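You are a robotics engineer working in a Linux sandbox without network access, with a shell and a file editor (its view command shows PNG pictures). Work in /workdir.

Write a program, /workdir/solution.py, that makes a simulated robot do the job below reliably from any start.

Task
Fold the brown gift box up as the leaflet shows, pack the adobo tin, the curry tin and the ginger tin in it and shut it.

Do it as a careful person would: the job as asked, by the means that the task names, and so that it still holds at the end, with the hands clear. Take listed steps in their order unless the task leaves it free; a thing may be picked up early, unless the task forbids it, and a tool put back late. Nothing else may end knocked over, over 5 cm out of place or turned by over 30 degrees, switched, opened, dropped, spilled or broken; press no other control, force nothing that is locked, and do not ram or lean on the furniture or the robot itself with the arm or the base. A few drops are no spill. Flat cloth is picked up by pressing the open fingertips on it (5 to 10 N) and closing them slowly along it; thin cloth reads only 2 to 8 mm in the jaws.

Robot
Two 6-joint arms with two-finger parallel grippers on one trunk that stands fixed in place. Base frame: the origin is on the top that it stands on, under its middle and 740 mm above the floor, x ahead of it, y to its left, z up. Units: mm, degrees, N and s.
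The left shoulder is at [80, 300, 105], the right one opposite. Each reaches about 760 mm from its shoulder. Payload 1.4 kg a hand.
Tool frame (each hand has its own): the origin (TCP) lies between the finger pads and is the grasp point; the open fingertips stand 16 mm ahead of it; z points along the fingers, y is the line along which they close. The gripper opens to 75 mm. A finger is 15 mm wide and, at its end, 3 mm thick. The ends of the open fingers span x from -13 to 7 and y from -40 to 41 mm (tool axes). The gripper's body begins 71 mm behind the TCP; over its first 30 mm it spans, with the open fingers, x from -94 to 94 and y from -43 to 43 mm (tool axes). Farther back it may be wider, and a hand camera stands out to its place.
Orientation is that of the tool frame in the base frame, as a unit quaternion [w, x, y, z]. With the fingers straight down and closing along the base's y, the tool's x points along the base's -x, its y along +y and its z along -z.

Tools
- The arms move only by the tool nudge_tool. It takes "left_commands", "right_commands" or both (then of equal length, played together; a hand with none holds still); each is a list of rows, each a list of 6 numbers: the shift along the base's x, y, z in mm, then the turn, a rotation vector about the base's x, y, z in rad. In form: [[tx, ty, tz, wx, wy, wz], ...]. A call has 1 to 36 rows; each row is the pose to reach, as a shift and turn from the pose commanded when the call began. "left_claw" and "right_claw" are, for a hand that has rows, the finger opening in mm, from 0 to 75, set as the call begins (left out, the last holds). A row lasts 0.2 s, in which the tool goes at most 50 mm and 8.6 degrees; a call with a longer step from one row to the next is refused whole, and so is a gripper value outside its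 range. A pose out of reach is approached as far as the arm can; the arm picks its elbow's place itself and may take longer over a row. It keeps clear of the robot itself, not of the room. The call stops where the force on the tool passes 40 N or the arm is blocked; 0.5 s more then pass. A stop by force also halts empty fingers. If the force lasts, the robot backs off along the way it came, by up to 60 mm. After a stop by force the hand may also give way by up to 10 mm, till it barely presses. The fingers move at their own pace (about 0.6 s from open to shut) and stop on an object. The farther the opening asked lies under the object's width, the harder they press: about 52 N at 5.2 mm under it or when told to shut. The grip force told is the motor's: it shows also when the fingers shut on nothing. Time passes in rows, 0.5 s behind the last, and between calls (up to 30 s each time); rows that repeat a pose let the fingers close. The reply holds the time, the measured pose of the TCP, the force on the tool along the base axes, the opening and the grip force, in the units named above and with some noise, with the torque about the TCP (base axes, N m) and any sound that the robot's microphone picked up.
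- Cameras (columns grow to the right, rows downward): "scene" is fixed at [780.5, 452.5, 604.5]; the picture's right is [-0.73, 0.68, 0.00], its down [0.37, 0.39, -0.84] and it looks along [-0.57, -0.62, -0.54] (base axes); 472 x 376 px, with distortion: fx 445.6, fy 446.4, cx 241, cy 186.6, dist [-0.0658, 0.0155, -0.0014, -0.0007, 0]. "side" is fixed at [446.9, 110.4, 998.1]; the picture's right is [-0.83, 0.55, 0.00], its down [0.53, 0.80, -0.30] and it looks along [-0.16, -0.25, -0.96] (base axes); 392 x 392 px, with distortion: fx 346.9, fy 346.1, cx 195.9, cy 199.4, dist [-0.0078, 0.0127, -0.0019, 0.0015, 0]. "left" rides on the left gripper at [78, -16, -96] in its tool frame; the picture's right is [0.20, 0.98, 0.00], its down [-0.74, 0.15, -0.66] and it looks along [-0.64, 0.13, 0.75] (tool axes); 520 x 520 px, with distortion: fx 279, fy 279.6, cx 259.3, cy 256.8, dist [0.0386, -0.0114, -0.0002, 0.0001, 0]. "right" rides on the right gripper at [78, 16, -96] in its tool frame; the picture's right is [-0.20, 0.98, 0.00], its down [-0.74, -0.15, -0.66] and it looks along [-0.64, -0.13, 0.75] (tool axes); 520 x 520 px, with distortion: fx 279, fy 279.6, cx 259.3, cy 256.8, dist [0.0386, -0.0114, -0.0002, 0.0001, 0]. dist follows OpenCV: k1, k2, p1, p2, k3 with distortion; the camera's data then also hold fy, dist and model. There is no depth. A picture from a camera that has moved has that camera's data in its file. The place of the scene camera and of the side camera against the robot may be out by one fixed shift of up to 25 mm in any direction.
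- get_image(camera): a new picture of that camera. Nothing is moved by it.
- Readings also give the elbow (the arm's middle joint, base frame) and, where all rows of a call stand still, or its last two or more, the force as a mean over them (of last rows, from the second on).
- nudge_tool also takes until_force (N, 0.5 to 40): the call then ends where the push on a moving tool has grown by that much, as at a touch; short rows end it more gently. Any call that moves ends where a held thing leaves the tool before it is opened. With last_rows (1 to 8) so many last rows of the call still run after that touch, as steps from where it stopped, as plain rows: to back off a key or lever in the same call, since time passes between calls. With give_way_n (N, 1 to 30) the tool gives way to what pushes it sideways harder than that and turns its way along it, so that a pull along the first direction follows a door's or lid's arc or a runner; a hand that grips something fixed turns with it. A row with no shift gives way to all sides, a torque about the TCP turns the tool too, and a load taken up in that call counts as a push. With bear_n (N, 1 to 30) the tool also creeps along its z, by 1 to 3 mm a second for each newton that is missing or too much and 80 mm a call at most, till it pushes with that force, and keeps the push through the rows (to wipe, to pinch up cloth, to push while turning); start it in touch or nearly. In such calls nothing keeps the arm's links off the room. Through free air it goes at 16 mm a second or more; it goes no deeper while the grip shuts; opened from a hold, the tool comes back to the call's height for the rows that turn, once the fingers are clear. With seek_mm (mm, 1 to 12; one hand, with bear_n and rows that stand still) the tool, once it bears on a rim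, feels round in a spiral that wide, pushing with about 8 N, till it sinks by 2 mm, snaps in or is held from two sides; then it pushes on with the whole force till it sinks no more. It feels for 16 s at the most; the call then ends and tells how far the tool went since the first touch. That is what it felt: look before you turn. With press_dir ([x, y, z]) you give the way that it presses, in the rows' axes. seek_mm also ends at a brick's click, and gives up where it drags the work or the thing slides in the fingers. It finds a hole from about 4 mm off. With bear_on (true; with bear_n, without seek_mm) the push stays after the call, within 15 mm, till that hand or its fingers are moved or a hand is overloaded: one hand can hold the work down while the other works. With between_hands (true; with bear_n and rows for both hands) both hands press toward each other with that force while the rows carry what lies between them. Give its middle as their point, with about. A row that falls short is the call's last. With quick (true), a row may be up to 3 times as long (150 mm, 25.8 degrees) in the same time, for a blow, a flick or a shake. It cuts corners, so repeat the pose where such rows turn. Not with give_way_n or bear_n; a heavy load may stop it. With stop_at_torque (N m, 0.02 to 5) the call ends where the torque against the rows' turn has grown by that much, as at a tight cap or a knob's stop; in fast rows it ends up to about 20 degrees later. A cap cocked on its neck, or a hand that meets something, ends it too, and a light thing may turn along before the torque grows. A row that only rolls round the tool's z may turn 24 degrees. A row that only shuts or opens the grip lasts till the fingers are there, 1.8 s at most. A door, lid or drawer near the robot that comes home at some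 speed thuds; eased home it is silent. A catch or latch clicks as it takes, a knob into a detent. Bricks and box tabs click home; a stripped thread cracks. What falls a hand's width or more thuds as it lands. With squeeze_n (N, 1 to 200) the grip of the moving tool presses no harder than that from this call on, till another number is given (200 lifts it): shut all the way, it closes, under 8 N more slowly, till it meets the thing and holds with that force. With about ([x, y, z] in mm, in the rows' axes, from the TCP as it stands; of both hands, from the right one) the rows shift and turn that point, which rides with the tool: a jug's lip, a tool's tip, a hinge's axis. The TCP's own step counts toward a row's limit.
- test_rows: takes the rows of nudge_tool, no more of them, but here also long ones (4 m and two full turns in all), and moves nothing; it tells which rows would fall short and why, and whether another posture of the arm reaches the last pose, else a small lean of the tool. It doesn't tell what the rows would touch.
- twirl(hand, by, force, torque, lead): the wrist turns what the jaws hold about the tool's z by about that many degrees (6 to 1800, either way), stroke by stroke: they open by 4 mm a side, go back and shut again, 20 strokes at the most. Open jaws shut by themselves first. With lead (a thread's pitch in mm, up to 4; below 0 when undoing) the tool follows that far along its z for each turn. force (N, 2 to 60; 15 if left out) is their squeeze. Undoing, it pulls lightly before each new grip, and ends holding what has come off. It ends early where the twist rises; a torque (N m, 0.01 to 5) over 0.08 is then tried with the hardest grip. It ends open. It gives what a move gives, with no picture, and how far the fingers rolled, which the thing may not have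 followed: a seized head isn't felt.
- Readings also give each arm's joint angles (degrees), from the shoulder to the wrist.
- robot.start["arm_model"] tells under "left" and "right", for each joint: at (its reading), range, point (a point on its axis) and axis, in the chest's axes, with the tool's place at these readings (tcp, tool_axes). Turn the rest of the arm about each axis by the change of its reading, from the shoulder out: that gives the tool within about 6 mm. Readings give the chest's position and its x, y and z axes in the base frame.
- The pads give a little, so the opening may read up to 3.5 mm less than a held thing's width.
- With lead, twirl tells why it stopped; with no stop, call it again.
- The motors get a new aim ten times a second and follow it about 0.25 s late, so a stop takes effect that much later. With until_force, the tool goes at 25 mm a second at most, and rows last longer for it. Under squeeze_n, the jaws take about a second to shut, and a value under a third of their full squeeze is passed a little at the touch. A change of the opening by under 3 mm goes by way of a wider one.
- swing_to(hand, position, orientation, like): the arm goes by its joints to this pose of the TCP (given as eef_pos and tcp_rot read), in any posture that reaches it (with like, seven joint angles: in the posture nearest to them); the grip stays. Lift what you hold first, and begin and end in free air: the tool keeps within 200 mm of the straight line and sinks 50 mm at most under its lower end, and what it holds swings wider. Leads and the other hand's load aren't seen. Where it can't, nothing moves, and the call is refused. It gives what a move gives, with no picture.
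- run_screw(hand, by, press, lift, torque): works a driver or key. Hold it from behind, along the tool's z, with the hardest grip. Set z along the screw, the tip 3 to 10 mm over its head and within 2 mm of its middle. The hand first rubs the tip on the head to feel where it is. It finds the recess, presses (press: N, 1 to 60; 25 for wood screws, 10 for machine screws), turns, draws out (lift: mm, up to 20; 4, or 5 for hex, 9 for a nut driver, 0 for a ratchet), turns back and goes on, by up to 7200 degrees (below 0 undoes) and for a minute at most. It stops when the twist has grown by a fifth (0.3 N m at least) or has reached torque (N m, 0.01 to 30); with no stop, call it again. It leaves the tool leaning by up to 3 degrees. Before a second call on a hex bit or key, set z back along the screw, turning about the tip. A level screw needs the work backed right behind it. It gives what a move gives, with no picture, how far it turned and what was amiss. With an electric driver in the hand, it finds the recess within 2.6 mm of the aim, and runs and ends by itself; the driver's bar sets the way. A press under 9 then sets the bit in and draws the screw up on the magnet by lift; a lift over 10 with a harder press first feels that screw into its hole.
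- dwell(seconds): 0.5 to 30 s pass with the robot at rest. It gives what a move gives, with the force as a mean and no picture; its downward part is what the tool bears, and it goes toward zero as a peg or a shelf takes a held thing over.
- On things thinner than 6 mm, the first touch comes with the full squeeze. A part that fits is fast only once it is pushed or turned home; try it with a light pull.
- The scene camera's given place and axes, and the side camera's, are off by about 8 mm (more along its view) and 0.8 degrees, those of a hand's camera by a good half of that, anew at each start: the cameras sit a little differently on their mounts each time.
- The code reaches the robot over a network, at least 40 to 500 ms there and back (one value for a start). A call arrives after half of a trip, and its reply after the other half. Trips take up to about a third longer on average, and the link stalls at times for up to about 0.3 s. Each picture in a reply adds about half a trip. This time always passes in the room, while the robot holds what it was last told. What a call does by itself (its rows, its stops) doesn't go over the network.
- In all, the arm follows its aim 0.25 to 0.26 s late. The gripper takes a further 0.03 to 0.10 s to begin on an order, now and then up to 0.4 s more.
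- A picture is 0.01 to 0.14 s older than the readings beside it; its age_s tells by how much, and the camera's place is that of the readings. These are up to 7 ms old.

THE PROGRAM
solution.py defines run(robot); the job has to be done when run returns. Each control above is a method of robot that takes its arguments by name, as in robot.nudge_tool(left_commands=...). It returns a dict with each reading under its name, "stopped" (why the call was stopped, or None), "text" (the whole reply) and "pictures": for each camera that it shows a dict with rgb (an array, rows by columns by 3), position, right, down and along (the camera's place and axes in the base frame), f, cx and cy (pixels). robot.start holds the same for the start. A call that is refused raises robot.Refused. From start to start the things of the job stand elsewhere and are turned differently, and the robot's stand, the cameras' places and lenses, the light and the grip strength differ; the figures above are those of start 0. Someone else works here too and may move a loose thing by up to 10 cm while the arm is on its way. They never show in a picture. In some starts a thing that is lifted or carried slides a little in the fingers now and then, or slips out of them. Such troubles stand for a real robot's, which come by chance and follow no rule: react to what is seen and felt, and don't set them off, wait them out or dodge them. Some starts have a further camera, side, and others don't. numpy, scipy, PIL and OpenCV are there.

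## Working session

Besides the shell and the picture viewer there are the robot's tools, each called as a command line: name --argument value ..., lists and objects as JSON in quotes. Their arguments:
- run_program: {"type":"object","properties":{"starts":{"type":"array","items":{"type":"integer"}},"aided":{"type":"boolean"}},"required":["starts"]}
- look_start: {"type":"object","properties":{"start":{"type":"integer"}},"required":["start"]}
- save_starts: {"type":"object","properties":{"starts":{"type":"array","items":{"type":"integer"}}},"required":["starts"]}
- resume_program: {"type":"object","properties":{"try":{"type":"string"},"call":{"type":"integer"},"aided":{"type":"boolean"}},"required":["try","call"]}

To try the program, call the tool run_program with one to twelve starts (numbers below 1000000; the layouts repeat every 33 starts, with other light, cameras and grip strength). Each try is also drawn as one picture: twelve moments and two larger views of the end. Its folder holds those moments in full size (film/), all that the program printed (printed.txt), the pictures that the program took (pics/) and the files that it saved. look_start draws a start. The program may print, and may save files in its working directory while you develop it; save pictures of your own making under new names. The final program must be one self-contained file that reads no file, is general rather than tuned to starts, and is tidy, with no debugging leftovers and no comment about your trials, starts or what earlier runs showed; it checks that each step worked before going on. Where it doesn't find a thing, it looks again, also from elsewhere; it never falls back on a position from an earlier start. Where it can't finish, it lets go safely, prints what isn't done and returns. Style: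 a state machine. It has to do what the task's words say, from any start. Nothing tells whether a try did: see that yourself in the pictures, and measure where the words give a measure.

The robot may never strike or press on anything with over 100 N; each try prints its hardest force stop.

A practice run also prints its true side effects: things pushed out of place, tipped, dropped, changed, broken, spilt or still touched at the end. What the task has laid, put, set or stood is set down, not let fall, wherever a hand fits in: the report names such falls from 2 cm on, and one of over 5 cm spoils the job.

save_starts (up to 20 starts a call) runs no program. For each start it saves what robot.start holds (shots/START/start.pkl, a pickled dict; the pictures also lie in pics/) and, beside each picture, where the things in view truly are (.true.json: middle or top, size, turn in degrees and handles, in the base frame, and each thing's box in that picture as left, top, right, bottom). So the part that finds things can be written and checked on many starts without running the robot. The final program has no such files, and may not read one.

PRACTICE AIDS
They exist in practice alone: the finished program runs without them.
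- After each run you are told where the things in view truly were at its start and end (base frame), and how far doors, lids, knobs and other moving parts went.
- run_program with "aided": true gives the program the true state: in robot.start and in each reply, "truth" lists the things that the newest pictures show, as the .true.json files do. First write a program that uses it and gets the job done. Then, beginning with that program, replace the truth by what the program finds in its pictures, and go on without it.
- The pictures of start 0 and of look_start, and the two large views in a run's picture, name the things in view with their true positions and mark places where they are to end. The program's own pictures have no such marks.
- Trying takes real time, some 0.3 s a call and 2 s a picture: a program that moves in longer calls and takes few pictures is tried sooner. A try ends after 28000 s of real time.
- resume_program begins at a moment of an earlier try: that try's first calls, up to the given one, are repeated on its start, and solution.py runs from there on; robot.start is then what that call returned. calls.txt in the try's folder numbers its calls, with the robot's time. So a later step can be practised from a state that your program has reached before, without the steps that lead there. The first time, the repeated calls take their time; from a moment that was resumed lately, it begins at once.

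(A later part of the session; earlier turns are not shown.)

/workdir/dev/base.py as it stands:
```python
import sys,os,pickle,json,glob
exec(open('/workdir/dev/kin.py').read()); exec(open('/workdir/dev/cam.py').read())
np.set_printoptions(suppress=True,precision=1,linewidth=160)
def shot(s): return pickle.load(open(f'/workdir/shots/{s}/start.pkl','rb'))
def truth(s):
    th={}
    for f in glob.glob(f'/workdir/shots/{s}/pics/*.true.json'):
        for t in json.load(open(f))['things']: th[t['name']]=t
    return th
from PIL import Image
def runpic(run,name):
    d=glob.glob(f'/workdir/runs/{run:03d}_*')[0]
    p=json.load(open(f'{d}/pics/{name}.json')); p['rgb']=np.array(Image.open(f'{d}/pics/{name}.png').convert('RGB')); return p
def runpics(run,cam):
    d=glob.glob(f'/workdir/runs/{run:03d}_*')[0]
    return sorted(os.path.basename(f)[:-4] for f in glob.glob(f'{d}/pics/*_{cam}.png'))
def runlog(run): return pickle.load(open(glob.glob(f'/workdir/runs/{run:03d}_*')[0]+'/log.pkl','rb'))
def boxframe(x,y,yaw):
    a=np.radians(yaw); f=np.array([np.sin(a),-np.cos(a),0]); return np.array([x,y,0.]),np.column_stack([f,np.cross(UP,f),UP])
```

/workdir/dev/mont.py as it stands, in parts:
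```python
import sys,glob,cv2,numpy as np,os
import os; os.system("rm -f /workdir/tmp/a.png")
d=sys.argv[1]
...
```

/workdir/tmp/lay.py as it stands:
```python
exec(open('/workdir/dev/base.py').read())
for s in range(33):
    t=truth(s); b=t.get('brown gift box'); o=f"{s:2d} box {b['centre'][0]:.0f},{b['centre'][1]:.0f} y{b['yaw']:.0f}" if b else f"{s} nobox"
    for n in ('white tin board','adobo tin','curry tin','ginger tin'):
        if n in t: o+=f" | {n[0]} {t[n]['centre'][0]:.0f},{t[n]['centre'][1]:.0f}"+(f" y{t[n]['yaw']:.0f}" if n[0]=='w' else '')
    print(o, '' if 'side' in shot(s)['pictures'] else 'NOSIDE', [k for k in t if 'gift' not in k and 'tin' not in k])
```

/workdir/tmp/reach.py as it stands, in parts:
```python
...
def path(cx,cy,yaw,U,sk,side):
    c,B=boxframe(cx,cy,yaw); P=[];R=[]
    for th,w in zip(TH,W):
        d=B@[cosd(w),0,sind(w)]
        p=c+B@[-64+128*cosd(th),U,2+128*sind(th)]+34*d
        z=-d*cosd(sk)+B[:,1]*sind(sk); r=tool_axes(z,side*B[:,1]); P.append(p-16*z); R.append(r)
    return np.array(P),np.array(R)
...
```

```bash
cd /workdir; grep -n "^def " dev/p3.py | head -60; sed -n '/^def lidpose/,/^def lidway/p' dev/p3.py
```

```text
7:def at(p, R, F=(0, 0, 0), tip=TIP, M=(0, 0, 0)):
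12:def S(x, tag, h, cams=("side",)): x.pic(*cams); x.show(tag, h)
15:def drag(x, h, loc, to, yaw, N=5, mu=0.7):
24:def span(x, h, U, t0, t1, a=6, sq=8, N=12, side=-1, pics=(), gap=66, release=True):
40:def frame(cx, cy, yaw):
44:def wallpose(c, B, U, sk, side, th=0, w=90, lift=0, F=(0, 0, 0), where=None, r=34):
52:def regrip(x, h, U, sk, side, r=34, fly=False):
61:def stand(x, h, c, B, U, sk, side, wait=30):
75:def earpose(c, B, sg, e, sk, w=0, r=38, a=30, lift=0, F=(0, 0, 0), M=(0, 0, 0), shift=0):
83:def lean_pose(p, direction, degrees, xdir): 
87:def lidpose(c, B, sg, phi, lam=0, U=85, d=62, dip=0, sk=0, F=(0, 0, 0), M=(0, 0, 0), dn=0, tip=TIP):
95:def seat(x, h, down=8):
100:def poke(c, B, sg, fu, z, a, b=0, chi=90, F=(0, 0, 0), tip=TIP):
106:def earpt(end, e, r=42, off=6):
110:def ears(x, h, sg, gap=66, a=38, bb=0):
124:def holdwall(x, g, U, sk, side, to, down=12):
131:def tilted(c, B, sg, pose, deg):
136:def chain_in(x, h, g, sg, down=12, b=15):
145:def roll(x, h, sg, f0=0, b=28, r=45, a0=6):
159:def tap(x, h, sg):
166:def sidegrip(c, B, sg, f=17, b=25, z=25, F=(0, 0, 0)): return poke(c, B, sg, (f, 100), z, 0, b, 0, F=F)
169:def click(x, h, sg, b=20):
176:def lidgrip(x, g, sg, sk=20, d=70):
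181:def flap(x, h, sg, a=35, b=60, u=30):
195:def tin(x, h, name, fu, sg, t):
209:def sidehold(x, g, sg, to=None, down=12, f=38, b=42, z=42):
216:def leave(x, g, d=70):
220:def park(x, h): x.fly(h, (np.array([300, 450 if h == "left" else -450, 130]), tool_axes(-UP, [-.8, -.5 if h == "left" else .5, 0])))
223:def flappose(c, B, sg, phi, flip, sk=0, lean=-5, r=40, U=70, F=(0, 0, 0), M=(0, 0, 0), roll=0):
230:def gflap(x, h, sg, p1=108, back=58, sk=8):
238:def lidway(B, a): return B[:, 0] * sind(a) + UP * cosd(a)
241:def wingpose(c, B, sg, e, lam, el, flip=1, s=80, d=30, back=0, F=(0, 0, 0), M=(0, 0, 0), hinge=-69.):
247:def tuckpose(c, B, sg, phi, lam, flip, sk=25, r=28, U=62, back=0, F=(0, 0, 0), M=(0, 0, 0), hinge=-66.):
252:def wings(x, elL=42, elR=52, lam=40, to=None, e1=98):
266:def lidangle(x): return x.truth["lid"]["now"] + x.truth["back wall"]["now"] - 90
269:def press(x, h, sg):
275:def lidtip(c, B, sg, lam, a=40, b=10, chi=90, s=90, U=45, off=0, F=0):
280:def unwing(x, h, sg, out=45):
285:def presslid(x, g, sg, wait=0):
292:def roofpose(c, B, lam, phi, r=38, t=None, U=0, a=0, flip=1, lift=0, F=(0, 0, 0), gap=None):
299:def roof(x, h, g, U=20, a=22):
313:def wingcrease(x, el=26, e1=86, back=52, to=None):
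329:def wingtip(c, B, sg, e, lam, s=86, d=40, off=0, Fn=0, down=0, a=44, b=15):
335:def squeeze(x, e1=108, lam=60):
347:def wingcrease(x, el=24, e1=110, back=60, to=None):
364:def wingtip(c, B, sg, e, lam, s=86, d=40, off=0, Fl=0, down=0, a=44, b=15):
370:def squeeze(x, e0=58, e1=108, lam=60):
382:def walltop(x, g, sg, f=-35, down=9):
387:def tuck(x, h, g, sg, lam0=70, p0=17, sk=12, r=40):
405:def crease(x, h, g, sg, lam0=70, p0=14, sk=6, r=39, low=36):
422:def roof(x, h, sg, U=15, a=15, r=40):
def lidpose(c, B, sg, phi, lam=0, U=85, d=62, dip=0, sk=0, F=(0, 0, 0), M=(0, 0, 0), dn=0, tip=TIP):
    f, u = B[:, 0], B[:, 1]; way = lambda a: -f * cosd(a) + UP * sind(a)
    d2, n = way(phi + lam), way(phi + lam + 90)
    p = c - 64 * f + 2 * UP + 65 * way(phi) + d * d2 + sg * U * u + dn * n
    z = (-sg * u * cosd(sk) - d2 * sind(sk)) * cosd(dip) - n * sind(dip)
    return at(p, tool_axes(z, -d2), B @ np.array(F, float), tip, B @ np.array(M, float))


def seat(x, h, down=8):
    p, R = x.aim(h); x.go(h, (p - UP * 8, R, -UP * 16))
    p = np.r_[p[:2], x.pose(h)[0][2] + 2]; x.go(h, (p, R, -UP * down), hold=1)


def poke(c, B, sg, fu, z, a, b=0, chi=90, F=(0, 0, 0), tip=TIP):
    f, o = B[:, 0], sg * B[:, 1]; tan = lambda v: math.tan(math.radians(v))
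    zt = unit(-UP - o * tan(a) - f * tan(b)); y = np.cross(-UP, f * cosd(chi) + o * sind(chi))
    return at(c + f * fu[0] + o * fu[1] + UP * z, tool_axes(zt, np.cross(y, zt)), f * F[0] + o * F[1] + UP * F[2], tip)


def earpt(end, e, r=42, off=6):
    return (end * (64 - r * sind(e) + off * cosd(e)), 100 + r * cosd(e) + off * sind(e))


def ears(x, h, sg, gap=66, a=38, bb=0):
    c, B = x.box(); K = lambda *a, **k: poke(c, B, sg, *a, **k)
    x.fly(h, K((-110, 195), 70, 57, bb, 0)[:2], claw=0)
    x.go(h, K((-112, 170), 40, 57, bb, 0), K((-105, 138), 35, 57, bb, 0))
    x.go(h, *[K(np.add(earpt(-1, e, r, 4), (-6, 0)), 35, 57, max(b, bb), -b / 1.6, F=(cosd(e), -1.3 * sind(e), 0)) for e, r, b in ((0, 38, 0), (30, 42, 5), (60, 44, 15), (85, 44, 26), (115, 42, 38))], mm=12, hold=12); S(x, "back ear", h, ("side", h))
    x.go(h, K((-10, 160), 50, 50, 10, 0)); x.fly(h, K((30, 150), 95, a, 0)[:2])
    x.go(h, K((95, 142), 90, a, 0), K((95, 138), 28, a, 0), *[K(earpt(1, e, 42, 4), 28, a, 0, F=(-cosd(e), -sind(e), 0)) for e in (0, 30, 60, 100)], mm=15, hold=10); S(x, "front ear", h, ("side", h))
    x.go(h, K((10, 155), 28, a)); x.go(h, K((-4, 155), 25, 38), claw=gap); S(x, "pre ram", h, ("side", h))
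    x.go(h, K((-4, 125), 25, 38), K((-4, 100), 25, 38, F=(0, -3.5, 0)), K((-4, 75), 25, 38, F=(0, -3, 0)), mm=12); S(x, "ram", h, ("side", h))
    x.go(h, K((-6, 55), 25, 35, F=(0, -1.5, 0)), claw=75, mm=8, hold=4); S(x, "spread", h, ("side", "scene", h))
    x.dwell(25)
    x.go(h, K((0, 100), 25, 38), K((0, 160), 35, 38), claw=30); S(x, "out", h, ("side", "scene"))


def holdwall(x, g, U, sk, side, to, down=12):
    c, B = x.box(); p, R, _ = wallpose(c, B, U, sk, side)
    x.fly(g, (p - R[:, 2] * 80 + B[:, 0] * 15, R), claw=75)
    regrip(x, g, U, sk, side); x.go(g, wallpose(*frame(*to), U, sk, side), mm=15); x.expect(*to)
    seat(x, g, down); S(x, "hold", g, ("side", "scene"))


def tilted(c, B, sg, pose, deg):
    T = rot(B[:, 0], sg * deg); o = c - sg * 103 * B[:, 1]
    return o + T @ (pose[0] - o), T @ pose[1]


def chain_in(x, h, g, sg, down=12, b=15):
    c, B = x.box(); K = lambda *a, **k: poke(c, B, sg, *a, chi=0, **k); held = x.aim(g)
    x.fly(h, K((0, 265), 50, 45, b)[:2], claw=0)
    x.go(g, tilted(c, B, sg, held, 9)); S(x, "tilt", g, ("side", "scene"))
    x.go(h, K((0, 265), 12, 48, b), K((0, 215), 12, 50, b), mm=15); S(x, "under", h, ("side", "scene", h))
    x.both(*[[K((0, 205), 45, 50, b)], [held, (*held, -UP * down)]][::1 if h == "left" else -1], mm=10); S(x, "up", h)
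    x.go(h, *[K((0, u), z, a, 20, F=F) for u, z, a, F in ((175, 75, 48, (0, -.7, .7)), (145, 85, 42, (0, -1.2, .5)), (115, 95, 35, (0, -1.7, 0)))], mm=12); S(x, "raised", h, ("side", "scene", h))


def roll(x, h, sg, f0=0, b=28, r=45, a0=6):
    c, B = x.box(); K = lambda *a, **k: poke(c, B, sg, *a, chi=0, **k)
    s = -np.sign(K((0, 0), 0, 0)[1][:, 1] @ B[:, 1]) * sg
    def A(psi, a, g, F=2.5, r=r): return K((f0, 100 - r * sind(psi)), 67 + r * cosd(psi), a, b, F=(0, -F * cosd(psi), -F * sind(psi)), tip=(0, s * g / 2, 16))
    x.go(h, A(-8, 35, 60, 1.5), claw=60, mm=10)
    x.go(h, A(30, 28, 60), A(60, 18, 60), A(90, a0 + 4, 60, 2.5), mm=10); S(x, "90", h, ("side", h))
    x.go(h, A(120, a0, 50, 2.5), mm=10, claw=50, hold=0)
    x.go(h, K((f0, 90), 30, a0, b, F=(0, 0, -1)), mm=10, claw=34); S(x, "145", h, ("side", h))
    x.go(h, K((f0, 99), 26, 0, b), mm=10, claw=0, squeeze_n=200, hold=6); S(x, "shut", h, ("side", h))
    x.go(h, K((f0, 100), 34, 0, b), claw=20); x.go(h, K((f0, 100), 34, 0, b), claw=0, squeeze_n=6, hold=8)
    x.go(h, K((f0, 100), 26, 0, b, F=(0, 0, -13)), mm=4, hold=3); S(x, "drag", h)
    x.relax(h); x.claw(h, 30, squeeze_n=200)


def tap(x, h, sg):
    c, B = x.box(); K = lambda *a, **k: poke(c, B, sg, *a, chi=0, **k)
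    x.fly(h, K((-110, 170), 50, 60, 0)[:2], claw=0)
    x.go(h, K((-110, 90), 48, 60, 0), K((-75, 90), 48, 60, 0), K((-68, 90), 48, 60, 0, F=(3, 0, 0)), mm=12); S(x, "tap", h)
    x.go(h, K((-95, 90), 48, 60, 0), K((-100, 170), 50, 60, 0), mm=12); S(x, "tapped", h)


def sidegrip(c, B, sg, f=17, b=25, z=25, F=(0, 0, 0)): return poke(c, B, sg, (f, 100), z, 0, b, 0, F=F)


def click(x, h, sg, b=20):
    c, B = x.box(); K = lambda *a, **k: poke(c, B, sg, *a, chi=0, **k)
    x.go(h, K((15, 100), 90, 15, b + 5)); x.go(h, K((5, 82), 80, 45, b), claw=0)
    x.go(h, K((0, 82), 55, 45, b), K((0, 82), 50, 45, b, F=(0, 0, -13)), mm=6, hold=3); S(x, "click", h)
    x.go(h, K((0, 82), 55, 45, b), K((10, 120), 120, 40, b))


def lidgrip(x, g, sg, sk=20, d=70):
    c, B = x.box(); L = lambda **k: lidpose(c, B, sg, 86, d=d, sk=sk, **k)
    p, R, _ = L(U=82); x.fly(g, (p - R[:, 2] * 110, R), claw=60); x.go(g, (p, R)); x.go(g, (p, R), claw=0, squeeze_n=200, hold=4); S(x, "lidgrip", g)


def flap(x, h, sg, a=35, b=60, u=30):
    c, B = x.box(); o = np.array([-64 - 65 * cosd(86), 67]) + [2, 125]
    def K(phi, r, F, tip=TIP):
        q = o + r * np.array([sind(phi), cosd(phi)]) + 3 * np.array([-cosd(phi), sind(phi)])
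        return poke(c, B, sg, (q[0], u), q[1], a, b, 0, F=(F[0], 0, F[1]), tip=tip)
    E = lambda phi, F, s=18, dz=0: K(phi, 57 + dz, F, (9, 0, 16 - s))
    N = lambda phi, F: K(phi, 42, (F * cosd(phi), -F * sind(phi)))
    x.fly(h, E(-8, (0, 0), 25, 45)[:2], claw=0); x.go(h, E(-8, (0, 0), 25, 8), E(-4, (0, -2), 25), E(15, (0.5, -5), 22), mm=8); S(x, "edge", h, ("side", "scene", h))
    x.go(h, E(35, (0, -5), 20), E(55, (0, -4), 18), mm=8); S(x, "flap55", h, ("side", "scene", h))
    x.go(h, N(70, 3), N(90, 3), mm=8); S(x, "flap90", h, ("side", "scene", h))
    x.go(h, N(115, 3.5), N(140, 4), N(160, 4.5), N(178, 6), mm=10); S(x, "flap180", h, ("side", "scene", h))
    x.dwell(25); x.go(h, N(150, 2), N(120, 1), N(95, 0), K(75, 75, (0, 0))); S(x, "flap off", h)


def tin(x, h, name, fu, sg, t):
    c, B = x.box(); tip = (0, 0, 8); P = np.array(x.truth[name]["centre"]); P[2] += 2
    put = lambda z, a=t, F=(0, 0, 0), df=0, du=0: poke(c, B, sg, (fu[0] + df, fu[1] + du + max(0, z - 30) * (40 - fu[1]) / 160), z, a, 0, 90, F=F, tip=tip)
    R0 = put(0)[1]; best = []
    for a in range(0, 360, 15):
        R = rot(UP, a) @ R0; room = min(x.arm[h].solve(P + UP * dz - R @ tip, R)[1] for dz in (0, 60))
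        room = min([room] + [(np.hypot(*(P - R[:, 2] * d - o)[:2]) - 130) / 2 for d in (90, 190) for o in (FOOT[h], 0)]); best.append((room, a))
    R = rot(UP, max(best)[1]) @ R0
    x.fly(h, at(P + UP * 70, R, tip=tip)[:2], claw=75); x.go(h, at(P, R, tip=tip), mm=15); x.go(h, at(P, R, tip=tip), claw=0, squeeze_n=30, hold=6)
    x.go(h, at(P + UP * 70, R, tip=tip)); gate = put(105, t + 15, df=45 - fu[0], du=170 - fu[1])
    x.fly(h, gate[:2]); x.go(h, put(100, t + 12, df=15 - fu[0]), put(55, t + 3), put(25), put(14, F=(0, 0, -2)), mm=12); S(x, name, h); x.relax(h); x.claw(h, 60); x.go(h, put(55, t + 3), put(100, t + 12, df=15 - fu[0]), gate)
    x.pic("side"); c, B = x.box(); print(B.T @ (np.array(x.truth[name]["centre"]) - c), x.truth[name]["tilt"])


def sidehold(x, g, sg, to=None, down=12, f=38, b=42, z=42):
    c, B = x.box(); p, R, _ = sidegrip(c, B, sg, f, b, z)
    x.fly(g, (p - R[:, 2] * 70 + sg * B[:, 1] * 60 + B[:, 0] * 30, R), claw=45); x.go(g, (p - R[:, 2] * 70, R), (p, R)); x.go(g, (p, R), claw=0, squeeze_n=200, hold=4)
    if to: x.go(g, sidegrip(*frame(*to), sg, f, b, z + 2), mm=15); x.expect(*to)
    seat(x, g, down); S(x, "hold", g)


def leave(x, g, d=70):
    x.relax(g); x.claw(g, 35); p, R = x.aim(g); x.go(g, (p - R[:, 2] * d, R))


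def park(x, h): x.fly(h, (np.array([300, 450 if h == "left" else -450, 130]), tool_axes(-UP, [-.8, -.5 if h == "left" else .5, 0])))


def flappose(c, B, sg, phi, flip, sk=0, lean=-5, r=40, U=70, F=(0, 0, 0), M=(0, 0, 0), roll=0):
    f, u = B[:, 0], B[:, 1]; way = lambda a: f * sind(a) + UP * cosd(a)
    d = way(phi + lean); p = c - 69.7 * f + 67 * UP + 125.3 * way(lean) + r * d + sg * U * u
    d = way(phi + lean + roll)
    return at(p, tool_axes(-sg * u * cosd(sk) - d * sind(sk), flip * d), B @ np.array(F, float), TIP, B @ np.array(M, float))


def gflap(x, h, sg, p1=108, back=58, sk=8):
    c, B = x.box(); P = lambda *a, **k: flappose(c, B, sg, *a, flip=-1, sk=sk, r=36, **{"U": 64, **k})
    def T(phi, M): return P(phi, lean=-4, F=(-M / 150, 0, -M / 35), M=(0, M / 1000, 0))
    x.fly(h, P(0, U=150)[:2], claw=50); x.go(h, P(0)); x.go(h, P(0), claw=0, squeeze_n=200, hold=4); S(x, "flap grip", h)
    x.go(h, *[T(p, 4.4 * min(p, max(27, .33 * p))) for p in np.arange(p1, 0, -15)[::-1]]); S(x, "flap bent", h, ("side", "scene", h))
    x.go(h, *[T(p, 3 * max(0, p - back)) for p in np.linspace(p1, back, 5)[1:]]); x.go(h, P(back), claw=50); x.go(h, P(back, U=150)); S(x, "flap off", h)


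def lidway(B, a): return B[:, 0] * sind(a) + UP * cosd(a)
```

```bash
cd /workdir; for e in e17 e18 e22 e26 e27 e30 e37 e40 e46; do echo "#### $e"; cat dev/$e.py; done
```

```text
#### e17
def earpose(c, B, sg, e, sk, w=0, r=38, a=30, lift=0, F=(0, 0, 0), M=(0, 0, 0), shift=0):
    f, u = B[:, 0], B[:, 1]; W = rot(u, -w); o = sg * u
    d = W @ (o * cosd(e) + UP * sind(e)); al = W @ f
    p = c + 64 * f + 2 * UP + al * a + o * (100 + shift) + d * r + UP * lift
    R = tool_axes(-d * cosd(sk) + al * sind(sk), -al)
    return at(p, R, B @ np.array(F, float), (0, 0, 0), B @ np.array(M, float))
def main(x):
    x.pic("side"); h = "right"; sg = -1; sk = 30
    x.by(h, [0, 0, 30])
    drag(x, h, (-20, 0), (400, -217), 93, N=14)
    c, B = x.box()
    x.fly(h, earpose(c, B, sg, 45, sk, shift=45, lift=40)[:2], claw=60)
    x.go(h, earpose(c, B, sg, 45, sk, shift=45, lift=-6), earpose(c, B, sg, 45, sk, lift=-4), mm=12); S(x, "under", h, ("side", "scene", h))
    x.go(h, earpose(c, B, sg, 45, sk), claw=0, squeeze_n=200, hold=4); S(x, "grip", h, ("side", "scene", h))
    c2, B2 = frame(345, -230, 90)
    x.go(h, earpose(c, B, sg, 70, sk, lift=6), earpose(c2, B2, sg, 90, sk, lift=6), earpose(c2, B2, sg, 90, sk, F=(0, 0, -2)), mm=15); S(x, "back", h, ("side", "scene"))
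    for w in (30, 55):
        x.go(h, *[earpose(c2, B2, sg, 90, sk, v, F=(0, 0, -3), M=(0, -0.3, 0)) for v in (w - 18, w)], mm=15); S(x, f"w{w}", h, ("side", "scene"))
    x.relax(h); x.claw(h, 30)
    p, R = x.aim(h); x.go(h, (p - R[:, 2] * 50 + UP * 20, R)); S(x, "off", h, ("side", "scene"))
#### e18
def main(x):
    x.pic("side"); h = "right"; sg = -1
    c, B = x.box(); c2, B2 = frame(325, -220, 90)
    p, R = x.pose(h); x.relax(h); x.go(h, (p + c2 - c, R), mm=15); x.relax(h); x.claw(h, 20); S(x, "open", h)
    c, B = x.box(); sk = -5
    x.go(h, earpose(c, B, sg, 80, sk, r=34, a=26), claw=30)
    x.go(h, earpose(c, B, sg, 80, sk, r=34, a=26), claw=0, hold=4); S(x, "regrip", h)
    for w in (30, 62):
        x.go(h, *[earpose(c, B, sg, 85, sk, v, r=34, a=26, F=(0, 0, -3), M=(0, -0.5, 0)) for v in (w - 16, w)], mm=15); S(x, f"w{w}", h, ("side", "scene"))
    x.relax(h); x.claw(h, 30)
    p, R = x.aim(h); x.go(h, (p - R[:, 2] * 45 + UP * 20, R), (p + np.array([-30, -100, 130]), tool_axes(-UP + B[:, 0] * .3, -B[:, 0]))); S(x, "off", h, ("side", "scene"))
    g = "left"; x.by(g, [0, 0, 40])
    regrip(x, g, 55, -38, 1, fly=True); S(x, "F grip", g, ("side", "scene", g))
#### e22
def main(x):
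    x.pic("side"); h = "right"; g = "left"; low = (0, 37.5, 16)
    c, B = x.box(); L = lambda *a, **k: lidpose(c, B, -1, *a, d=78, **k)
    x.fly(g, L(0, U=185, dip=35, dn=50, tip=low)[:2], claw=75)
    x.go(g, L(0, U=180, dip=35, dn=-16, tip=low), L(0, U=122, dip=35, dn=-16, tip=low), mm=15); S(x, "under", g, ("side", "scene", g))
    x.go(g, L(25, 10, U=118, dip=15, dn=-5, sk=10, tip=low), L(25, 10, U=115, dn=-5, sk=20, dip=5, tip=low), L(25, 10, U=80, dn=-8, sk=20, tip=low), mm=15); S(x, "in", g, ("side", "scene", g))
    x.go(g, L(25, 5, U=80, sk=20), claw=0, squeeze_n=200, mm=8, hold=4); S(x, "grip", g, ("side", "scene"))
    x.go(g, *[L(a, U=80, sk=20) for a in (45, 70)], L(95, U=80, sk=20, F=(0, 0, -3)), mm=20); S(x, "95", g, ("side", "scene"))
    x.relax(h); x.claw(h, 60); p, R = x.aim(h); x.go(h, (p + UP * 85, R), (p + [0, -220, 110], R)); S(x, "N off", g)
    x.go(g, *[L(a, U=80, sk=20, F=(0, 0, -4), M=(0, .3, 0)) for a in (110, 130, 152)], mm=20); S(x, "152", g, ("side", "scene"))
    x.dwell(30)
    x.go(g, L(120, U=80, sk=20, F=(0, 0, -2)), L(88, U=80, sk=20), mm=20); x.claw(g, 60)
    p, R = x.aim(g); x.go(g, (p - R[:, 2] * 100, R)); S(x, "off", g, ("side", "scene"))
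#### e26
def main(x):
    x.pic("side"); h = "right"; g = "left"
    c, B = x.box(); L = lambda *a, **k: lidpose(c, B, -1, *a, d=78, **k)
    p, R = x.aim(h); x.go(h, (p + UP * 85, R)); x.fly(h, (np.array([250, -560, 120]), tool_axes(-UP, [-.5, .5, 0])))
    x.go(g, *[L(a, U=80, sk=20, F=(0, 0, -4), M=(0, .3, 0)) for a in (110, 130)], mm=20); S(x, "130", g, ("side", "scene"))
    for a, lam, N in ((145, 0, 4), (155, 0, 4), (160, 0, 8), (163, 0, 13)):
        x.go(g, L(a, lam, U=80, sk=20, F=(0, 0, -N), M=(0, .3, 0)), mm=20); S(x, f"{a}", g, ("side", "scene"))
    for i in range(3): x.dwell(30)
    S(x, "held", g)
    x.go(g, L(120, U=80, sk=20, F=(0, 0, -2)), L(95, U=80, sk=20), mm=20); x.claw(g, 60)
    p, R = x.aim(g); x.go(g, (p - R[:, 2] * 100, R)); S(x, "off", g, ("side", "scene"))
    x.dwell(30); S(x, "later", g)
#### e27
def main(x):
    x.pic("side"); h = "left"; sg = -1
    p, R = x.aim(h); x.go(h, (p + [-40, 150, 0], R))
    holdwall(x, "right", 60, -28, -1, (305, -255, 268))
    ears(x, h, sg); tap(x, h, sg); chain_in(x, h, "right", sg); roll(x, h, sg)
#### e30
def main(x):
    x.pic("side"); h = "right"; g = "left"; c, B = x.box(); to = (375, -165, 245)
    p, R, _ = sidegrip(c, B, -1); x.go(g, poke(c, B, -1, (40, 104), 85, 12, 25, 0), claw=45); x.go(g, (p, R)); x.go(g, (p, R), claw=0, squeeze_n=200, hold=4)
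    x.relax(h); x.claw(h, 40); p, R = x.aim(h); x.go(h, (p - R[:, 2] * 70, R)); x.fly(h, (np.array([300, -450, 130]), tool_axes(-UP, [-.8, .5, 0])))
    x.go(g, sidegrip(*frame(*to), -1, z=27), mm=15); x.expect(*to); seat(x, g, 12); S(x, "hold", g, ("side", "scene"))
    ears(x, h, 1, a=20, bb=12); chain_in(x, h, g, 1, b=25); roll(x, h, 1)
    p, R = x.aim(h); x.go(h, (p - R[:, 2] * 80, R)); S(x, "done", h, ("side", "scene"))
#### e37
def main(x):
    x.pic("side"); N = "right"; F = "left"; c, B = x.box()
    x.go(N, poke(c, B, 1, (60, 200), 130, 25, 25, 0)); park(x, N)
    to = (310, -150, 268); x.go(F, sidegrip(*frame(*to), -1, z=27), mm=15); x.expect(*to); leave(x, F); x.by(F, [-20, 90, 10]); S(x, "left", F)
    for name, fu, t in (("adobo tin", (15, -53), 25), ("curry tin", (-11, 0), 18), ("ginger tin", (15, 53), 12)): tin(x, F, name, fu, -1, t)
    sidehold(x, F, -1, (360, -150, 228), f=17, b=25, z=25)
    c, B = x.box(); x.fly(N, poke(c, B, 1, (-40, 210), 150, 45, 10, 90)[:2])
    wing(x, N, 1, el=45, el2=35, z=110)
#### e40
def main(x):
    x.pic("side"); N = "right"; F = "left"
    x.go(F, (*x.aim(F), -UP * 5))
    unwing(x, N, 1); S(x, "N off", N); c, B = x.box()
    x.go(N, poke(c, B, 1, (-10, 135), 145, 5, 50, 0), poke(c, B, 1, (-15, 110), 180, 30, 25, 45), claw=0); S(x, "N via", N)
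    L = lambda l, s, **k: lidtip(c, B, 1, l, 40, 22, s=s, U=35, **k)
    x.go(N, L(44, 135, off=25), L(45, 135, F=1.5), mm=12); S(x, "N on", N, ("side", "scene"))
    unwing(x, F, -1); S(x, "F off", F, ("side", "scene")); c, B = x.box()
    x.go(N, L(52, 121, F=3), mm=6); S(x, "52", N, ("side", "scene"))
    x.go(N, L(60, 110, F=3), mm=6); S(x, "60", N, ("side", "scene", F))
    if x.truth["lid"]["now"] < 50: return
    tuck(x, F, N, -1, lam0=lidangle(x))
    x.dwell(20); S(x, "later", F, ("side", "scene", F))
#### e46
def tuck(x, h, g, sg, lam0=70, p0=19, sk=13, r=38, U=76, low=48):
    walltop(x, g, -sg, down=11); c, B = x.box(); o = sg * B[:, 1]
    def T(phi, lam, P=0, M=0, out=0, **k):
        p, R, F = tuckpose(c, B, sg, phi, lam, 1, sk, **{"r": r, "U": U, "F": (-P * cosd(lam), 0, P * sind(lam)), "M": B[:, 1] * M, **k})
        return p + out * lidway(B, lam + phi - 90), R, F
    R = T(p0, lam0)[1]; tip = T(0, lam0); tip = tip[0] + tip[1] @ TIP
    x.go(h, poke(c, B, sg, (70, 160), 130, 55, 55, -40), at(tip + o * 55 + UP * 8, R), claw=40); x.go(h, at(tip + UP * 5, R)); S(x, "at flap", h)
    tip = T(p0, lam0 - 3); tip = tip[0] + tip[1] @ TIP
    x.go(h, at(tip, R), claw=0, squeeze_n=200, mm=6, hold=4); S(x, "flap grip", h)
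    x.go(h, T(28, 58, 1.4, .12), T(50, low, 2, .13)); S(x, "lifted", h)
    x.go(h, *[T(p, low, 2, .13 + (p - 50) * .002) for p in np.linspace(50, 108, 7)], hold=6); S(x, "flap bent", h, ("side", "scene", h))
    if x.truth["brown gift box"]["tilt"] > 8: raise Unreachable("tipped")
    x.go(h, *[T(p, l, 1, .24) for p, l in ((108, 54), (108, 60))], mm=8); S(x, "flap over", h, ("side", "scene", h))
    x.go(h, *[T(p, l, .3, .24) for p, l in ((107, 64), (106, 67), (104, 70))], mm=8); S(x, "flap in", h, ("side", "scene", h))
    x.go(h, T(95, 70, 0, .05), mm=6); S(x, "eased", h, ("side", "scene", h))
    x.go(h, T(95, 70), claw=11); x.go(h, T(95, 69, back=25), T(95, 67, back=60), mm=8); S(x, "flap free", h, ("side", "scene", h))
    x.relax(g); x.by(g, UP * 70 - o * 15); S(x, "unheld", g); c, B = x.box()
    x.go(g, lidtip(c, B, -sg, 68, 40, 22, s=108, U=35, off=20), lidtip(c, B, -sg, 72, 40, 22, s=108, U=35)); presslid(x, g, -sg)


def main(x):
    x.pic("side"); N = "right"; F = "left"
    tuck(x, F, N, -1)
    x.dwell(20); S(x, "later", F, ("side", "scene", F))
```

```bash
cd /workdir; for r in 043 044 069 074; do echo "#### $r"; sed -n '/^def main/,$p' runs/${r}_*/solution.py | grep -v '^RESUME' | cut -c1-330; done; echo; awk '/^def wings/,/^def lidangle/' runs/069_*/solution.py | cut -c1-330; grep -n "^def wings" runs/069_*/solution.py; ls runs/082_start24/pics | wc -l; ls runs/082_start24/pics | head; ls pics | head
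```

```text
#### 043
def main(x):
    x.pic("side"); h = "right"; g = "left"
    c, B = x.box(); p, R, _ = wallpose(c, B, 0, 0, 1)
    x.fly(h, (p + np.array([20, 0, 50]), R), claw=75)
    regrip(x, h, 0, 0, 1); S(x, "N grip", h)
    yaw0 = x.truth["brown gift box"]["yaw"]
    W = lambda a, F=(0, 0, -1.5), M=0: (*wallpose(*frame(310, -200 + 60 * sind(min(180, a - 90)), a), 0, 0, 1, F=F)[:2], np.r_[F, 0, 0, M])
    x.go(h, *[W(a, M=0.1) for a in np.arange(yaw0, 190, 20)], mm=20, deg=7); S(x, "half", h, ("side", "scene"))
    x.go(h, *[W(a, M=0.1) for a in np.linspace(200, 288, 5)], W(288, (0, 0, -5)), mm=20, deg=7); S(x, "turned", h, ("side", "scene"))
    c, B = x.box(); L = lambda *a, **k: lidpose(c, B, -1, *a, d=78, **k)
    x.fly(g, L(0, U=175, dip=35, dn=70)[:2], claw=75)
    x.go(g, L(0, U=180, dip=35, dn=14), L(0, U=145, dip=35, dn=14), mm=15); S(x, "under", g, ("side", "scene", g))
    x.go(g, L(25, 10, U=128, dip=10, dn=25, sk=10), L(25, 10, U=128, dn=28, sk=20), L(25, 10, U=80, dn=28, sk=20), mm=15); S(x, "in", g, ("side", "scene", g))
    x.go(g, L(25, 5, U=80, sk=20), claw=0, squeeze_n=200, mm=8, hold=4); S(x, "grip", g, ("side", "scene"))
    x.go(g, *[L(a, U=80, sk=20) for a in (45, 70)], L(95, U=80, sk=20, F=(0, 0, -5)), mm=20); S(x, "95", g, ("side", "scene"))

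#### 044
def main(x):
    x.pic("side"); h = "right"; g = "left"
    x.go(h, wallpose(*frame(355, -205, 288), 0, 0, 1), mm=15); seat(x, h); S(x, "seat", h)
    c, B = x.box(); L = lambda *a, **k: lidpose(c, B, -1, *a, d=78, **k)
    x.fly(g, L(0, U=175, dip=35, dn=70)[:2], claw=75)
    x.go(g, L(0, U=180, dip=35, dn=14), L(0, U=145, dip=35, dn=14), mm=15); S(x, "under", g, ("side", "scene", g))
    x.go(g, L(25, 10, U=128, dip=10, dn=25, sk=10), L(25, 10, U=128, dn=28, sk=20), L(25, 10, U=80, dn=28, sk=20), mm=15); S(x, "in", g, ("side", "scene", g))
    x.go(g, L(25, 5, U=80, sk=20), claw=0, squeeze_n=200, mm=8, hold=4); S(x, "grip", g, ("side", "scene"))
    x.go(g, *[L(a, U=80, sk=20) for a in (45, 70)], L(95, U=80, sk=20, F=(0, 0, -5)), mm=20); S(x, "95", g, ("side", "scene"))

#### 069
def main(x):
    x.pic("side"); N = "right"; F = "left"
    sidehold(x, F, -1, (360, -150, 252), f=17, b=25, z=25, down=3); x.expect(360, -150, 252); leave(x, F); x.by(F, [-20, 60, 20]); S(x, "left", F)
    c, B = x.box(); x.fly(N, poke(c, B, 1, (-50, 190), 150, 35, 5, 90)[:2])
    wings(x, to=(365, -150, 266))
    tuck(x, F, -1, 43, to=(365, -165, 280))
    press(x, F, -1)
    x.dwell(20); S(x, "later", F, ("side", "scene", F))

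#### 074
def main(x):
    x.pic("side"); N = "right"; F = "left"; c, B = x.box()
    L = lambda l, s, **k: lidtip(c, B, 1, l, 40, 22, s=s, U=35, **k)
    x.go(N, L(52, 121, F=2), L(60, 110, F=2), mm=6); presslid(x, N, 1, 10)
    tuck(x, F, N, -1)
    x.dwell(20); S(x, "later", F, ("side", "scene", F))


def wings(x, elL=45, elR=60, lam=45, to=None, e1=98):
    c, B = x.box(); EL = {"left": elL, "right": elR}; SG = {"left": -1, "right": 1}; y0 = x.truth["brown gift box"]["yaw"] % 360
    def W(h, e, l, cB=None, **k): return wingpose(*(cB or (c, B)), SG[h], e, l, EL[h], **k)
    def two(f, ts, **k): return x.both([f("left", t) for t in ts], [f("right", t) for t in ts], mm=40, deg=8, **k)
    def pre(h, d, s=85):
        p, R, F = W(h, 25, -5); return p + W(h, 0, -5, d=d, s=s)[0] - W(h, 25, -5)[0] + W(h, 25, -5)[1] @ TIP - W(h, 0, -5)[1] @ TIP * 1 + (W(h, 0, -5)[1] - R) @ TIP * 0, R, F
    def pre(h, d, s, off):
        R = W(h, 25, -5)[1]; p, R0, _ = W(h, 0, -5, d=d, s=s); return at(p + R0 @ TIP + B[:, 0] * off, R)
    for h in HANDS: x.fly(h, pre(h, 90, 95, 12)[:2], claw=70)
    two(lambda h, t: pre(h, 90 - 60 * t, 95 - 15 * t, 12 - 4 * t), np.linspace(0, 1, 5)[1:]); S(x, "at wings", "left", ("side", "scene", "left", "right"))
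    two(lambda h, t: W(h, 22, -5), [0, 0, 0, 0], claws={"left": 0, "right": 0}, squeeze_n=200); S(x, "gripped", "left", ("side", "scene"))
    two(lambda h, e: W(h, e, -5), np.linspace(22, e1, 16)[1:]); S(x, "folded", "left", ("side", "scene", "left", "right"))
    st = lambda t: frame(*(np.array([c[0], c[1], y0]) * (1 - t) + np.array(to) * t)) if to else (c, B)
    two(lambda h, l: W(h, e1, l, st(max(0, (l - 10) / (lam - 10))), hinge=-69 + 3 * min(1, (l + 5) / 20), F=(0, 0, -1.5)), np.linspace(-5, lam, 13)[1:]); S(x, "lid down", "left", ("side", "scene", "left", "right"))
    if to: x.expect(*to)
    cB = st(1)
    two(lambda h, t: W(h, 95, lam, cB, hinge=-66), [0, 0, 0], claws={"left": 16, "right": 16})
    two(lambda h, t: W(h, 95, lam, cB, hinge=-66, back=45 * t), [.3, .6, 1]); S(x, "released", "left", ("side", "scene"))
    two(lambda h, t: at(W(h, 95, lam, cB, hinge=-66, back=45)[0] + W(h, 95, lam, cB)[1] @ TIP + (UP * 20 + SG[h] * cB[1][:, 1] * 60) * t, W(h, 95, lam, cB)[1]), [.3, .6, 1]); S(x, "away", "left", ("side", "scene"))
def lidangle(x): return x.truth["lid"]["now"] + x.truth["back wall"]["now"] - 90
813:def wings(x, elL=45, elR=60, lam=45, to=None, e1=98):
56
440_side.json
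440_side.png
445_side.json
445_side.png
448_side.json
448_side.png
450_side.json
450_side.png
452_side.json
452_side.png
```

```bash
cd /workdir; python3 tmp/lay.py; python3 - <<'E'
import pickle
s=pickle.load(open('shots/24/start.pkl','rb'))
for k,v in s.items():
    if k=='pictures':
        for c,p in v.items(): print(c,{a:(b if a!='rgb' else b.shape) for a,b in p.items()})
    else: print(k, str(v)[:900])
E
```

```text
 0 box 286,-243 y59 | w 276,170 y49 | a 342,112 | c 276,170 | g 209,227  []
 1 box 246,-264 y110 | w 229,114 y130 | a 297,170 | c 229,114 | g 161,58  []
 2 box 234,-229 y122 | w 196,150 y-80 | a 109,135 | c 196,150 | g 283,165  []
 3 box 278,-218 y81 | w 216,120 y-76 | a 130,99 | c 216,120 | g 301,141  []
 4 box 281,-108 y61 | w 235,278 y8 | a 248,191 | c 235,278 | g 222,365  []
 5 box 264,146 y64 | a 369,609 | c 285,635 | g 201,661  []
 6 box 292,-232 y83 | w 263,179 y-124 | a 190,228 | c 263,179 | g 336,130  []
 7 box 250,-202 y107 | w 167,100 y89 | a 255,99 | c 167,100 | g 79,101  []
 8 box 268,-195 y106 | w 225,160 y-94 | a 137,166 | c 225,160 | g 313,154  []
 9 box 244,203 y123 | w 207,524 y-140 | a 150,591 | c 207,524 | g 264,457  []
10 box 271,-209 y76 | w 259,224 y-175 | a 252,312 | c 259,224 | g 266,137  []
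11 box 300,-229 y102 | w 240,115 y-68 | a 159,82 | c 240,115 | g 322,149  []
12 box 339,216 y98 | a 7,468 | c 95,475 | g 183,483  []
13 box 227,-177 y102 | w 248,159 y-148 | a 202,234 | c 248,159 | g 294,84  []
14 box 340,182 y88 | a 51,529 | c 130,569 | g 208,609  []
15 box 215,-47 y18 | w 358,279 y80 | a 445,263 | c 358,279 | g 272,295  []
16 box 340,205 y67 | a 162,615 | c 244,583 | g 325,550  []
17 box 271,-230 y127 | w 295,161 y-169 | a 278,247 | c 295,161 | g 311,74  []
18 box 239,163 y105 | a 222,677 | c 192,594 | g 162,511  []
19 box 288,-154 y107 | w 290,192 y77 | a 376,172 | c 290,192 | g 205,212  []
20 box 272,214 y88 | a 35,598 | c 119,625 | g 202,651  []
21 box 260,-312 y117 | w 198,120 y129 | a 267,176 | c 198,120 | g 130,65  []
22 box 230,-318 y101 | w 228,104 y50 | a 296,48 | c 228,104 | g 161,161  []
23 box 294,-226 y107 | w 225,164 y-101 | a 139,182 | c 225,164 | g 311,147  []
24 box 325,6 y112 | w 234,385 y29 | a 277,308 | c 234,385 | g 192,462  []
25 box 281,190 y71 | a 116,598 | c 201,623 | g 285,648  []
26 box 300,-200 y79 | w 251,195 y-84 | a 164,186 | c 251,195 | g 339,204  []
27 box 265,-307 y125 | w 297,72 y119 | a 375,114 | c 297,72 | g 220,30  []
28 box 230,190 y123 | a 67,594 | c 148,627 | g 230,661  []
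29 box 244,182 y64 | a 124,584 | c 193,639 | g 263,693  []
30 box 260,-222 y112 | w 220,94 y65 | a 300,56 | c 220,94 | g 141,132  []
31 box 242,239 y79 | a 69,613 | c 156,624 | g 244,635  []
32 box 248,128 y73 | a 366,592 | c 289,635 | g 213,679  []
stopped None
text clock: 0.0
left_eef_pos: [187.9, 628.8, 110.8]
left_tcp_rot: [-0.003, -0.007, 1.0, 0.002]
left_wrist_force: [-0.4, 0.3, -0.6]
left_wrist_torque: [0.01, 0.03, 0.01]
left_finger_gap: 74.9
left_grasp_force: 0.0
left_joint angles: [-62.2, 22.1, 0.0, 81.3, 76.5, 90.5, -61.4]
left_elbow: [115.5, 405.7, 350.7]
right_eef_pos: [398.1, -294.6, 124.9]
right_tcp_rot: [-0.005, 0.003, 1.0, 0.005]
right_wrist_force: [0.0, 0.8, -0.6]
right_wrist_torque: [0.0, -0.02, 0.03]
right_finger_gap: 74.9
right_grasp_force: 0.1
right_joint angles: [0.6, 25.4, 0.0, 73.5, 81.7, 89.4, 0.9]
right_elbow: [194.9, -299.5, 342.9]
chest position: [-0.2, -0.0, 105.0]
chest axes: [[1.0, 0.0, 0.0], [0.0, 1.0, 0.0], [0.0, 0.0, 1.0]]
clock 0.0
left_eef_pos [187.9, 628.8, 110.8]
left_tcp_rot [-0.003, -0.007, 1.0, 0.002]
left_wrist_force [-0.4, 0.3, -0.6]
left_wrist_torque [0.01, 0.03, 0.01]
left_finger_gap 74.9
left_grasp_force 0.0
left_joint angles [-62.2, 22.1, 0.0, 81.3, 76.5, 90.5, -61.4]
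left_elbow [115.5, 405.7, 350.7]
right_eef_pos [398.1, -294.6, 124.9]
right_tcp_rot [-0.005, 0.003, 1.0, 0.005]
right_wrist_force [0.0, 0.8, -0.6]
right_wrist_torque [0.0, -0.02, 0.03]
right_finger_gap 74.9
right_grasp_force 0.1
right_joint angles [0.6, 25.4, 0.0, 73.5, 81.7, 89.4, 0.9]
right_elbow [194.9, -299.5, 342.9]
chest position [-0.2, -0.0, 105.0]
chest axes [[1.0, 0.0, 0.0], [0.0, 1.0, 0.0], [0.0, 0.0, 1.0]]
scene {'position': array([493.5, 651.9, 903.4]), 'right': array([-0.9405,  0.3397,  0.    ]), 'down': array([ 0.2746,  0.7603, -0.5887]), 'along': array([-0.2   , -0.5537, -0.8083]), 'f': 407.8, 'cx': 241.0, 'cy': 186.6, 'fy': 408.5, 'dist': array([-0.0658,  0.0155, -0.0014, -0.0007,  0.    ]), 'model': 'radial', 'age_s': 0.042, 'rgb': (376, 472, 3)}
right {'position': array([ 319.8, -278.1,  220.1]), 'right': array([0.2078, 0.9781, 0.0077]), 'down': array([ 0.7447, -0.1633,  0.6472]), 'along': array([ 0.6342, -0.1286, -0.7623]), 'f': 279.0, 'cx': 259.3, 'cy': 256.8, 'fy': 279.6, 'dist': array([ 0.0386, -0.0114, -0.0002,  0.0001,  0.    ]), 'model': 'radial', 'age_s': 0.037, 'rgb': (520, 520, 3)}
left {'position': array([109.6, 611.1, 208.3]), 'right': array([-0.217 ,  0.9762,  0.0053]), 'down': array([0.7409, 0.1612, 0.652 ]), 'along': array([ 0.6356,  0.1454, -0.7583]), 'f': 279.0, 'cx': 259.3, 'cy': 256.8, 'fy': 279.6, 'dist': array([ 0.0386, -0.0114, -0.0002,  0.0001,  0.    ]), 'model': 'radial', 'age_s': 0.023, 'rgb': (520, 520, 3)}
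side {'position': array([ 509.4,   18.2, 1035.2]), 'right': array([0.3702, 0.929 , 0.    ]), 'down': array([ 0.8985, -0.358 , -0.2541]), 'along': array([-0.2361,  0.0941, -0.9672]), 'f': 340.5, 'cx': 195.9, 'cy': 199.4, 'fy': 339.7, 'dist': array([-0.0078,  0.0127, -0.0019,  0.0015,  0.    ]), 'model': 'radial', 'age_s': 0.038, 'rgb': (392, 392, 3)}
arm_model {'left': {'at': [-62.22, 22.14, 0.0, 81.34, 76.52, 90.47, -61.42], 'range': [[-148.0, 173.0], [-88.0, 118.0], [0.0, 0.0], [2.0, 175.0], [-88.0, 88.0], [2.0, 178.0], [-118.0, 118.0]], 'point': [[60.0, 300.0, -40.9], [69.3, 317.7, 0.0], [69.3, 317.7, 0.0], [115.7, 405.7, 244.6], [233.3, 628.9, 245.8], [251.7, 663.8, 171.8], [233.0, 629.0, 136.5]], 'axis': [[0.0, 0.0, -1.0], [-0.8847, 0.4661, 0.0], [0.0, 0.0, 0.0], [-0.8847, 0.4661, 0.0], [-0.8847, 0.4661, 0.0], [0.4661, 0.8847, -0.0002], [0.0073, -0.0037, 1.0]], 'slides': [False, False, False, False, False, False, False], 'tcp': [188.0, 628.9, 5.8], 'tool_axes': [[-0.9999, -0.014, 0.0073], [-0.014, 0.9999, 0.0038], [-0.0073, 0.0037, -1.0]]}, 'right': {'at': [0.55, 25.43, 0.0, 73.55, 81.66, 89.41, 0.86], 'range': [[-148.0, 173.0], [-88.0, 118.0], [0.0, 0.0], [2.0, 175.0], [-88.0, 88.0], [2.0, 178.0], [-118.0, 118.0]], 'point': [[60.0, -300.
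```

```bash
cd /workdir; cat > tmp/m4.py <<'E'
import sys,cv2,numpy as np,os
rows=[]
for s in sys.argv[1:]:
    ims=[]
    for c in ('scene','side','left','right'):
        f=f'shots/{s}/pics/000_{c}.png'
        im=cv2.imread(f) if os.path.exists(f) else np.zeros((392,392,3),np.uint8)
        im=cv2.resize(im,(int(im.shape[1]*376/im.shape[0]),376),interpolation=cv2.INTER_AREA); cv2.putText(im,f'{s} {c}',(4,16),0,.55,(0,0,255),2); ims.append(im)
    rows.append(np.hstack(ims))
cv2.imwrite('tmp/a.png',np.vstack(rows))
E
python3 tmp/m4.py 0 5 15 27; python3 - <<'E'
import pickle,numpy as np
for s in range(33):
    p=pickle.load(open(f'/workdir/shots/{s}/start.pkl','rb'))['pictures']
    print(s,{c:(np.round(v['position']).astype(int).tolist(),int(v['f'])) for c,v in p.items() if c in('scene','side')})
E
```

```text
0 {'scene': ([780, 452, 604], 445), 'side': ([447, 110, 998], 346)}
1 {'scene': ([506, -673, 814], 335), 'side': ([188, -246, 1422], 518)}
2 {'scene': ([521, 562, 682], 459), 'side': ([505, -157, 1375], 524)}
3 {'scene': ([517, 1062, 1303], 473), 'side': ([315, 198, 1010], 391)}
4 {'scene': ([1428, 1224, 1454], 473), 'side': ([470, 247, 996], 320)}
5 {'scene': ([958, -325, 1194], 473), 'side': ([396, 150, 1159], 331)}
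6 {'scene': ([739, -631, 655], 355), 'side': ([349, 111, 1019], 338)}
7 {'scene': ([516, -625, 802], 351), 'side': ([340, 84, 1044], 387)}
8 {'scene': ([493, -792, 1175], 473), 'side': ([298, 228, 1032], 400)}
9 {'scene': ([548, -402, 811], 395), 'side': ([316, 193, 1092], 296)}
10 {'scene': ([641, 558, 1170], 473), 'side': ([142, 155, 1036], 371)}
11 {'scene': ([644, 372, 859], 418), 'side': ([483, -294, 1409], 444)}
12 {'scene': ([536, -331, 909], 403), 'side': ([482, 328, 1021], 384)}
13 {'scene': ([475, 600, 705], 438), 'side': ([303, 47, 1056], 307)}
14 {'scene': ([708, -338, 790], 406), 'side': ([374, 58, 1078], 364)}
15 {'scene': ([-72, -495, 853], 374), 'side': ([397, -12, 1078], 345)}
16 {'scene': ([726, 1102, 930], 473), 'side': ([590, 38, 1035], 352)}
17 {'scene': ([762, 809, 881], 473), 'side': ([218, -241, 1445], 485)}
18 {'scene': ([389, -348, 940], 365), 'side': ([369, 258, 1125], 289)}
19 {'scene': ([647, 668, 1077], 473), 'side': ([361, -64, 1037], 376)}
20 {'scene': ([513, 799, 834], 388), 'side': ([323, 214, 1114], 297)}
21 {'scene': ([708, -598, 789], 348), 'side': ([471, -341, 1408], 416)}
22 {'scene': ([533, 555, 643], 473), 'side': ([325, -354, 1039], 332)}
23 {'scene': ([460, -611, 844], 323), 'side': ([442, 150, 993], 360)}
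24 {'scene': ([494, 652, 903], 407), 'side': ([509, 18, 1035], 340)}
25 {'scene': ([620, 1464, 1346], 473), 'side': ([564, 139, 1128], 355)}
26 {'scene': ([699, 624, 1082], 473), 'side': ([319, 157, 1022], 363)}
27 {'scene': ([609, -659, 843], 351), 'side': ([527, -153, 1408], 511)}
28 {'scene': ([309, 983, 762], 410), 'side': ([420, 240, 1129], 297)}
29 {'scene': ([581, 942, 708], 405), 'side': ([445, -78, 1077], 346)}
30 {'scene': ([529, -674, 788], 349), 'side': ([362, 138, 1038], 419)}
31 {'scene': ([742, 977, 1034], 473), 'side': ([373, 166, 1103], 279)}
32 {'scene': ([429, -328, 938], 357), 'side': ([543, 338, 1072], 379)}
```

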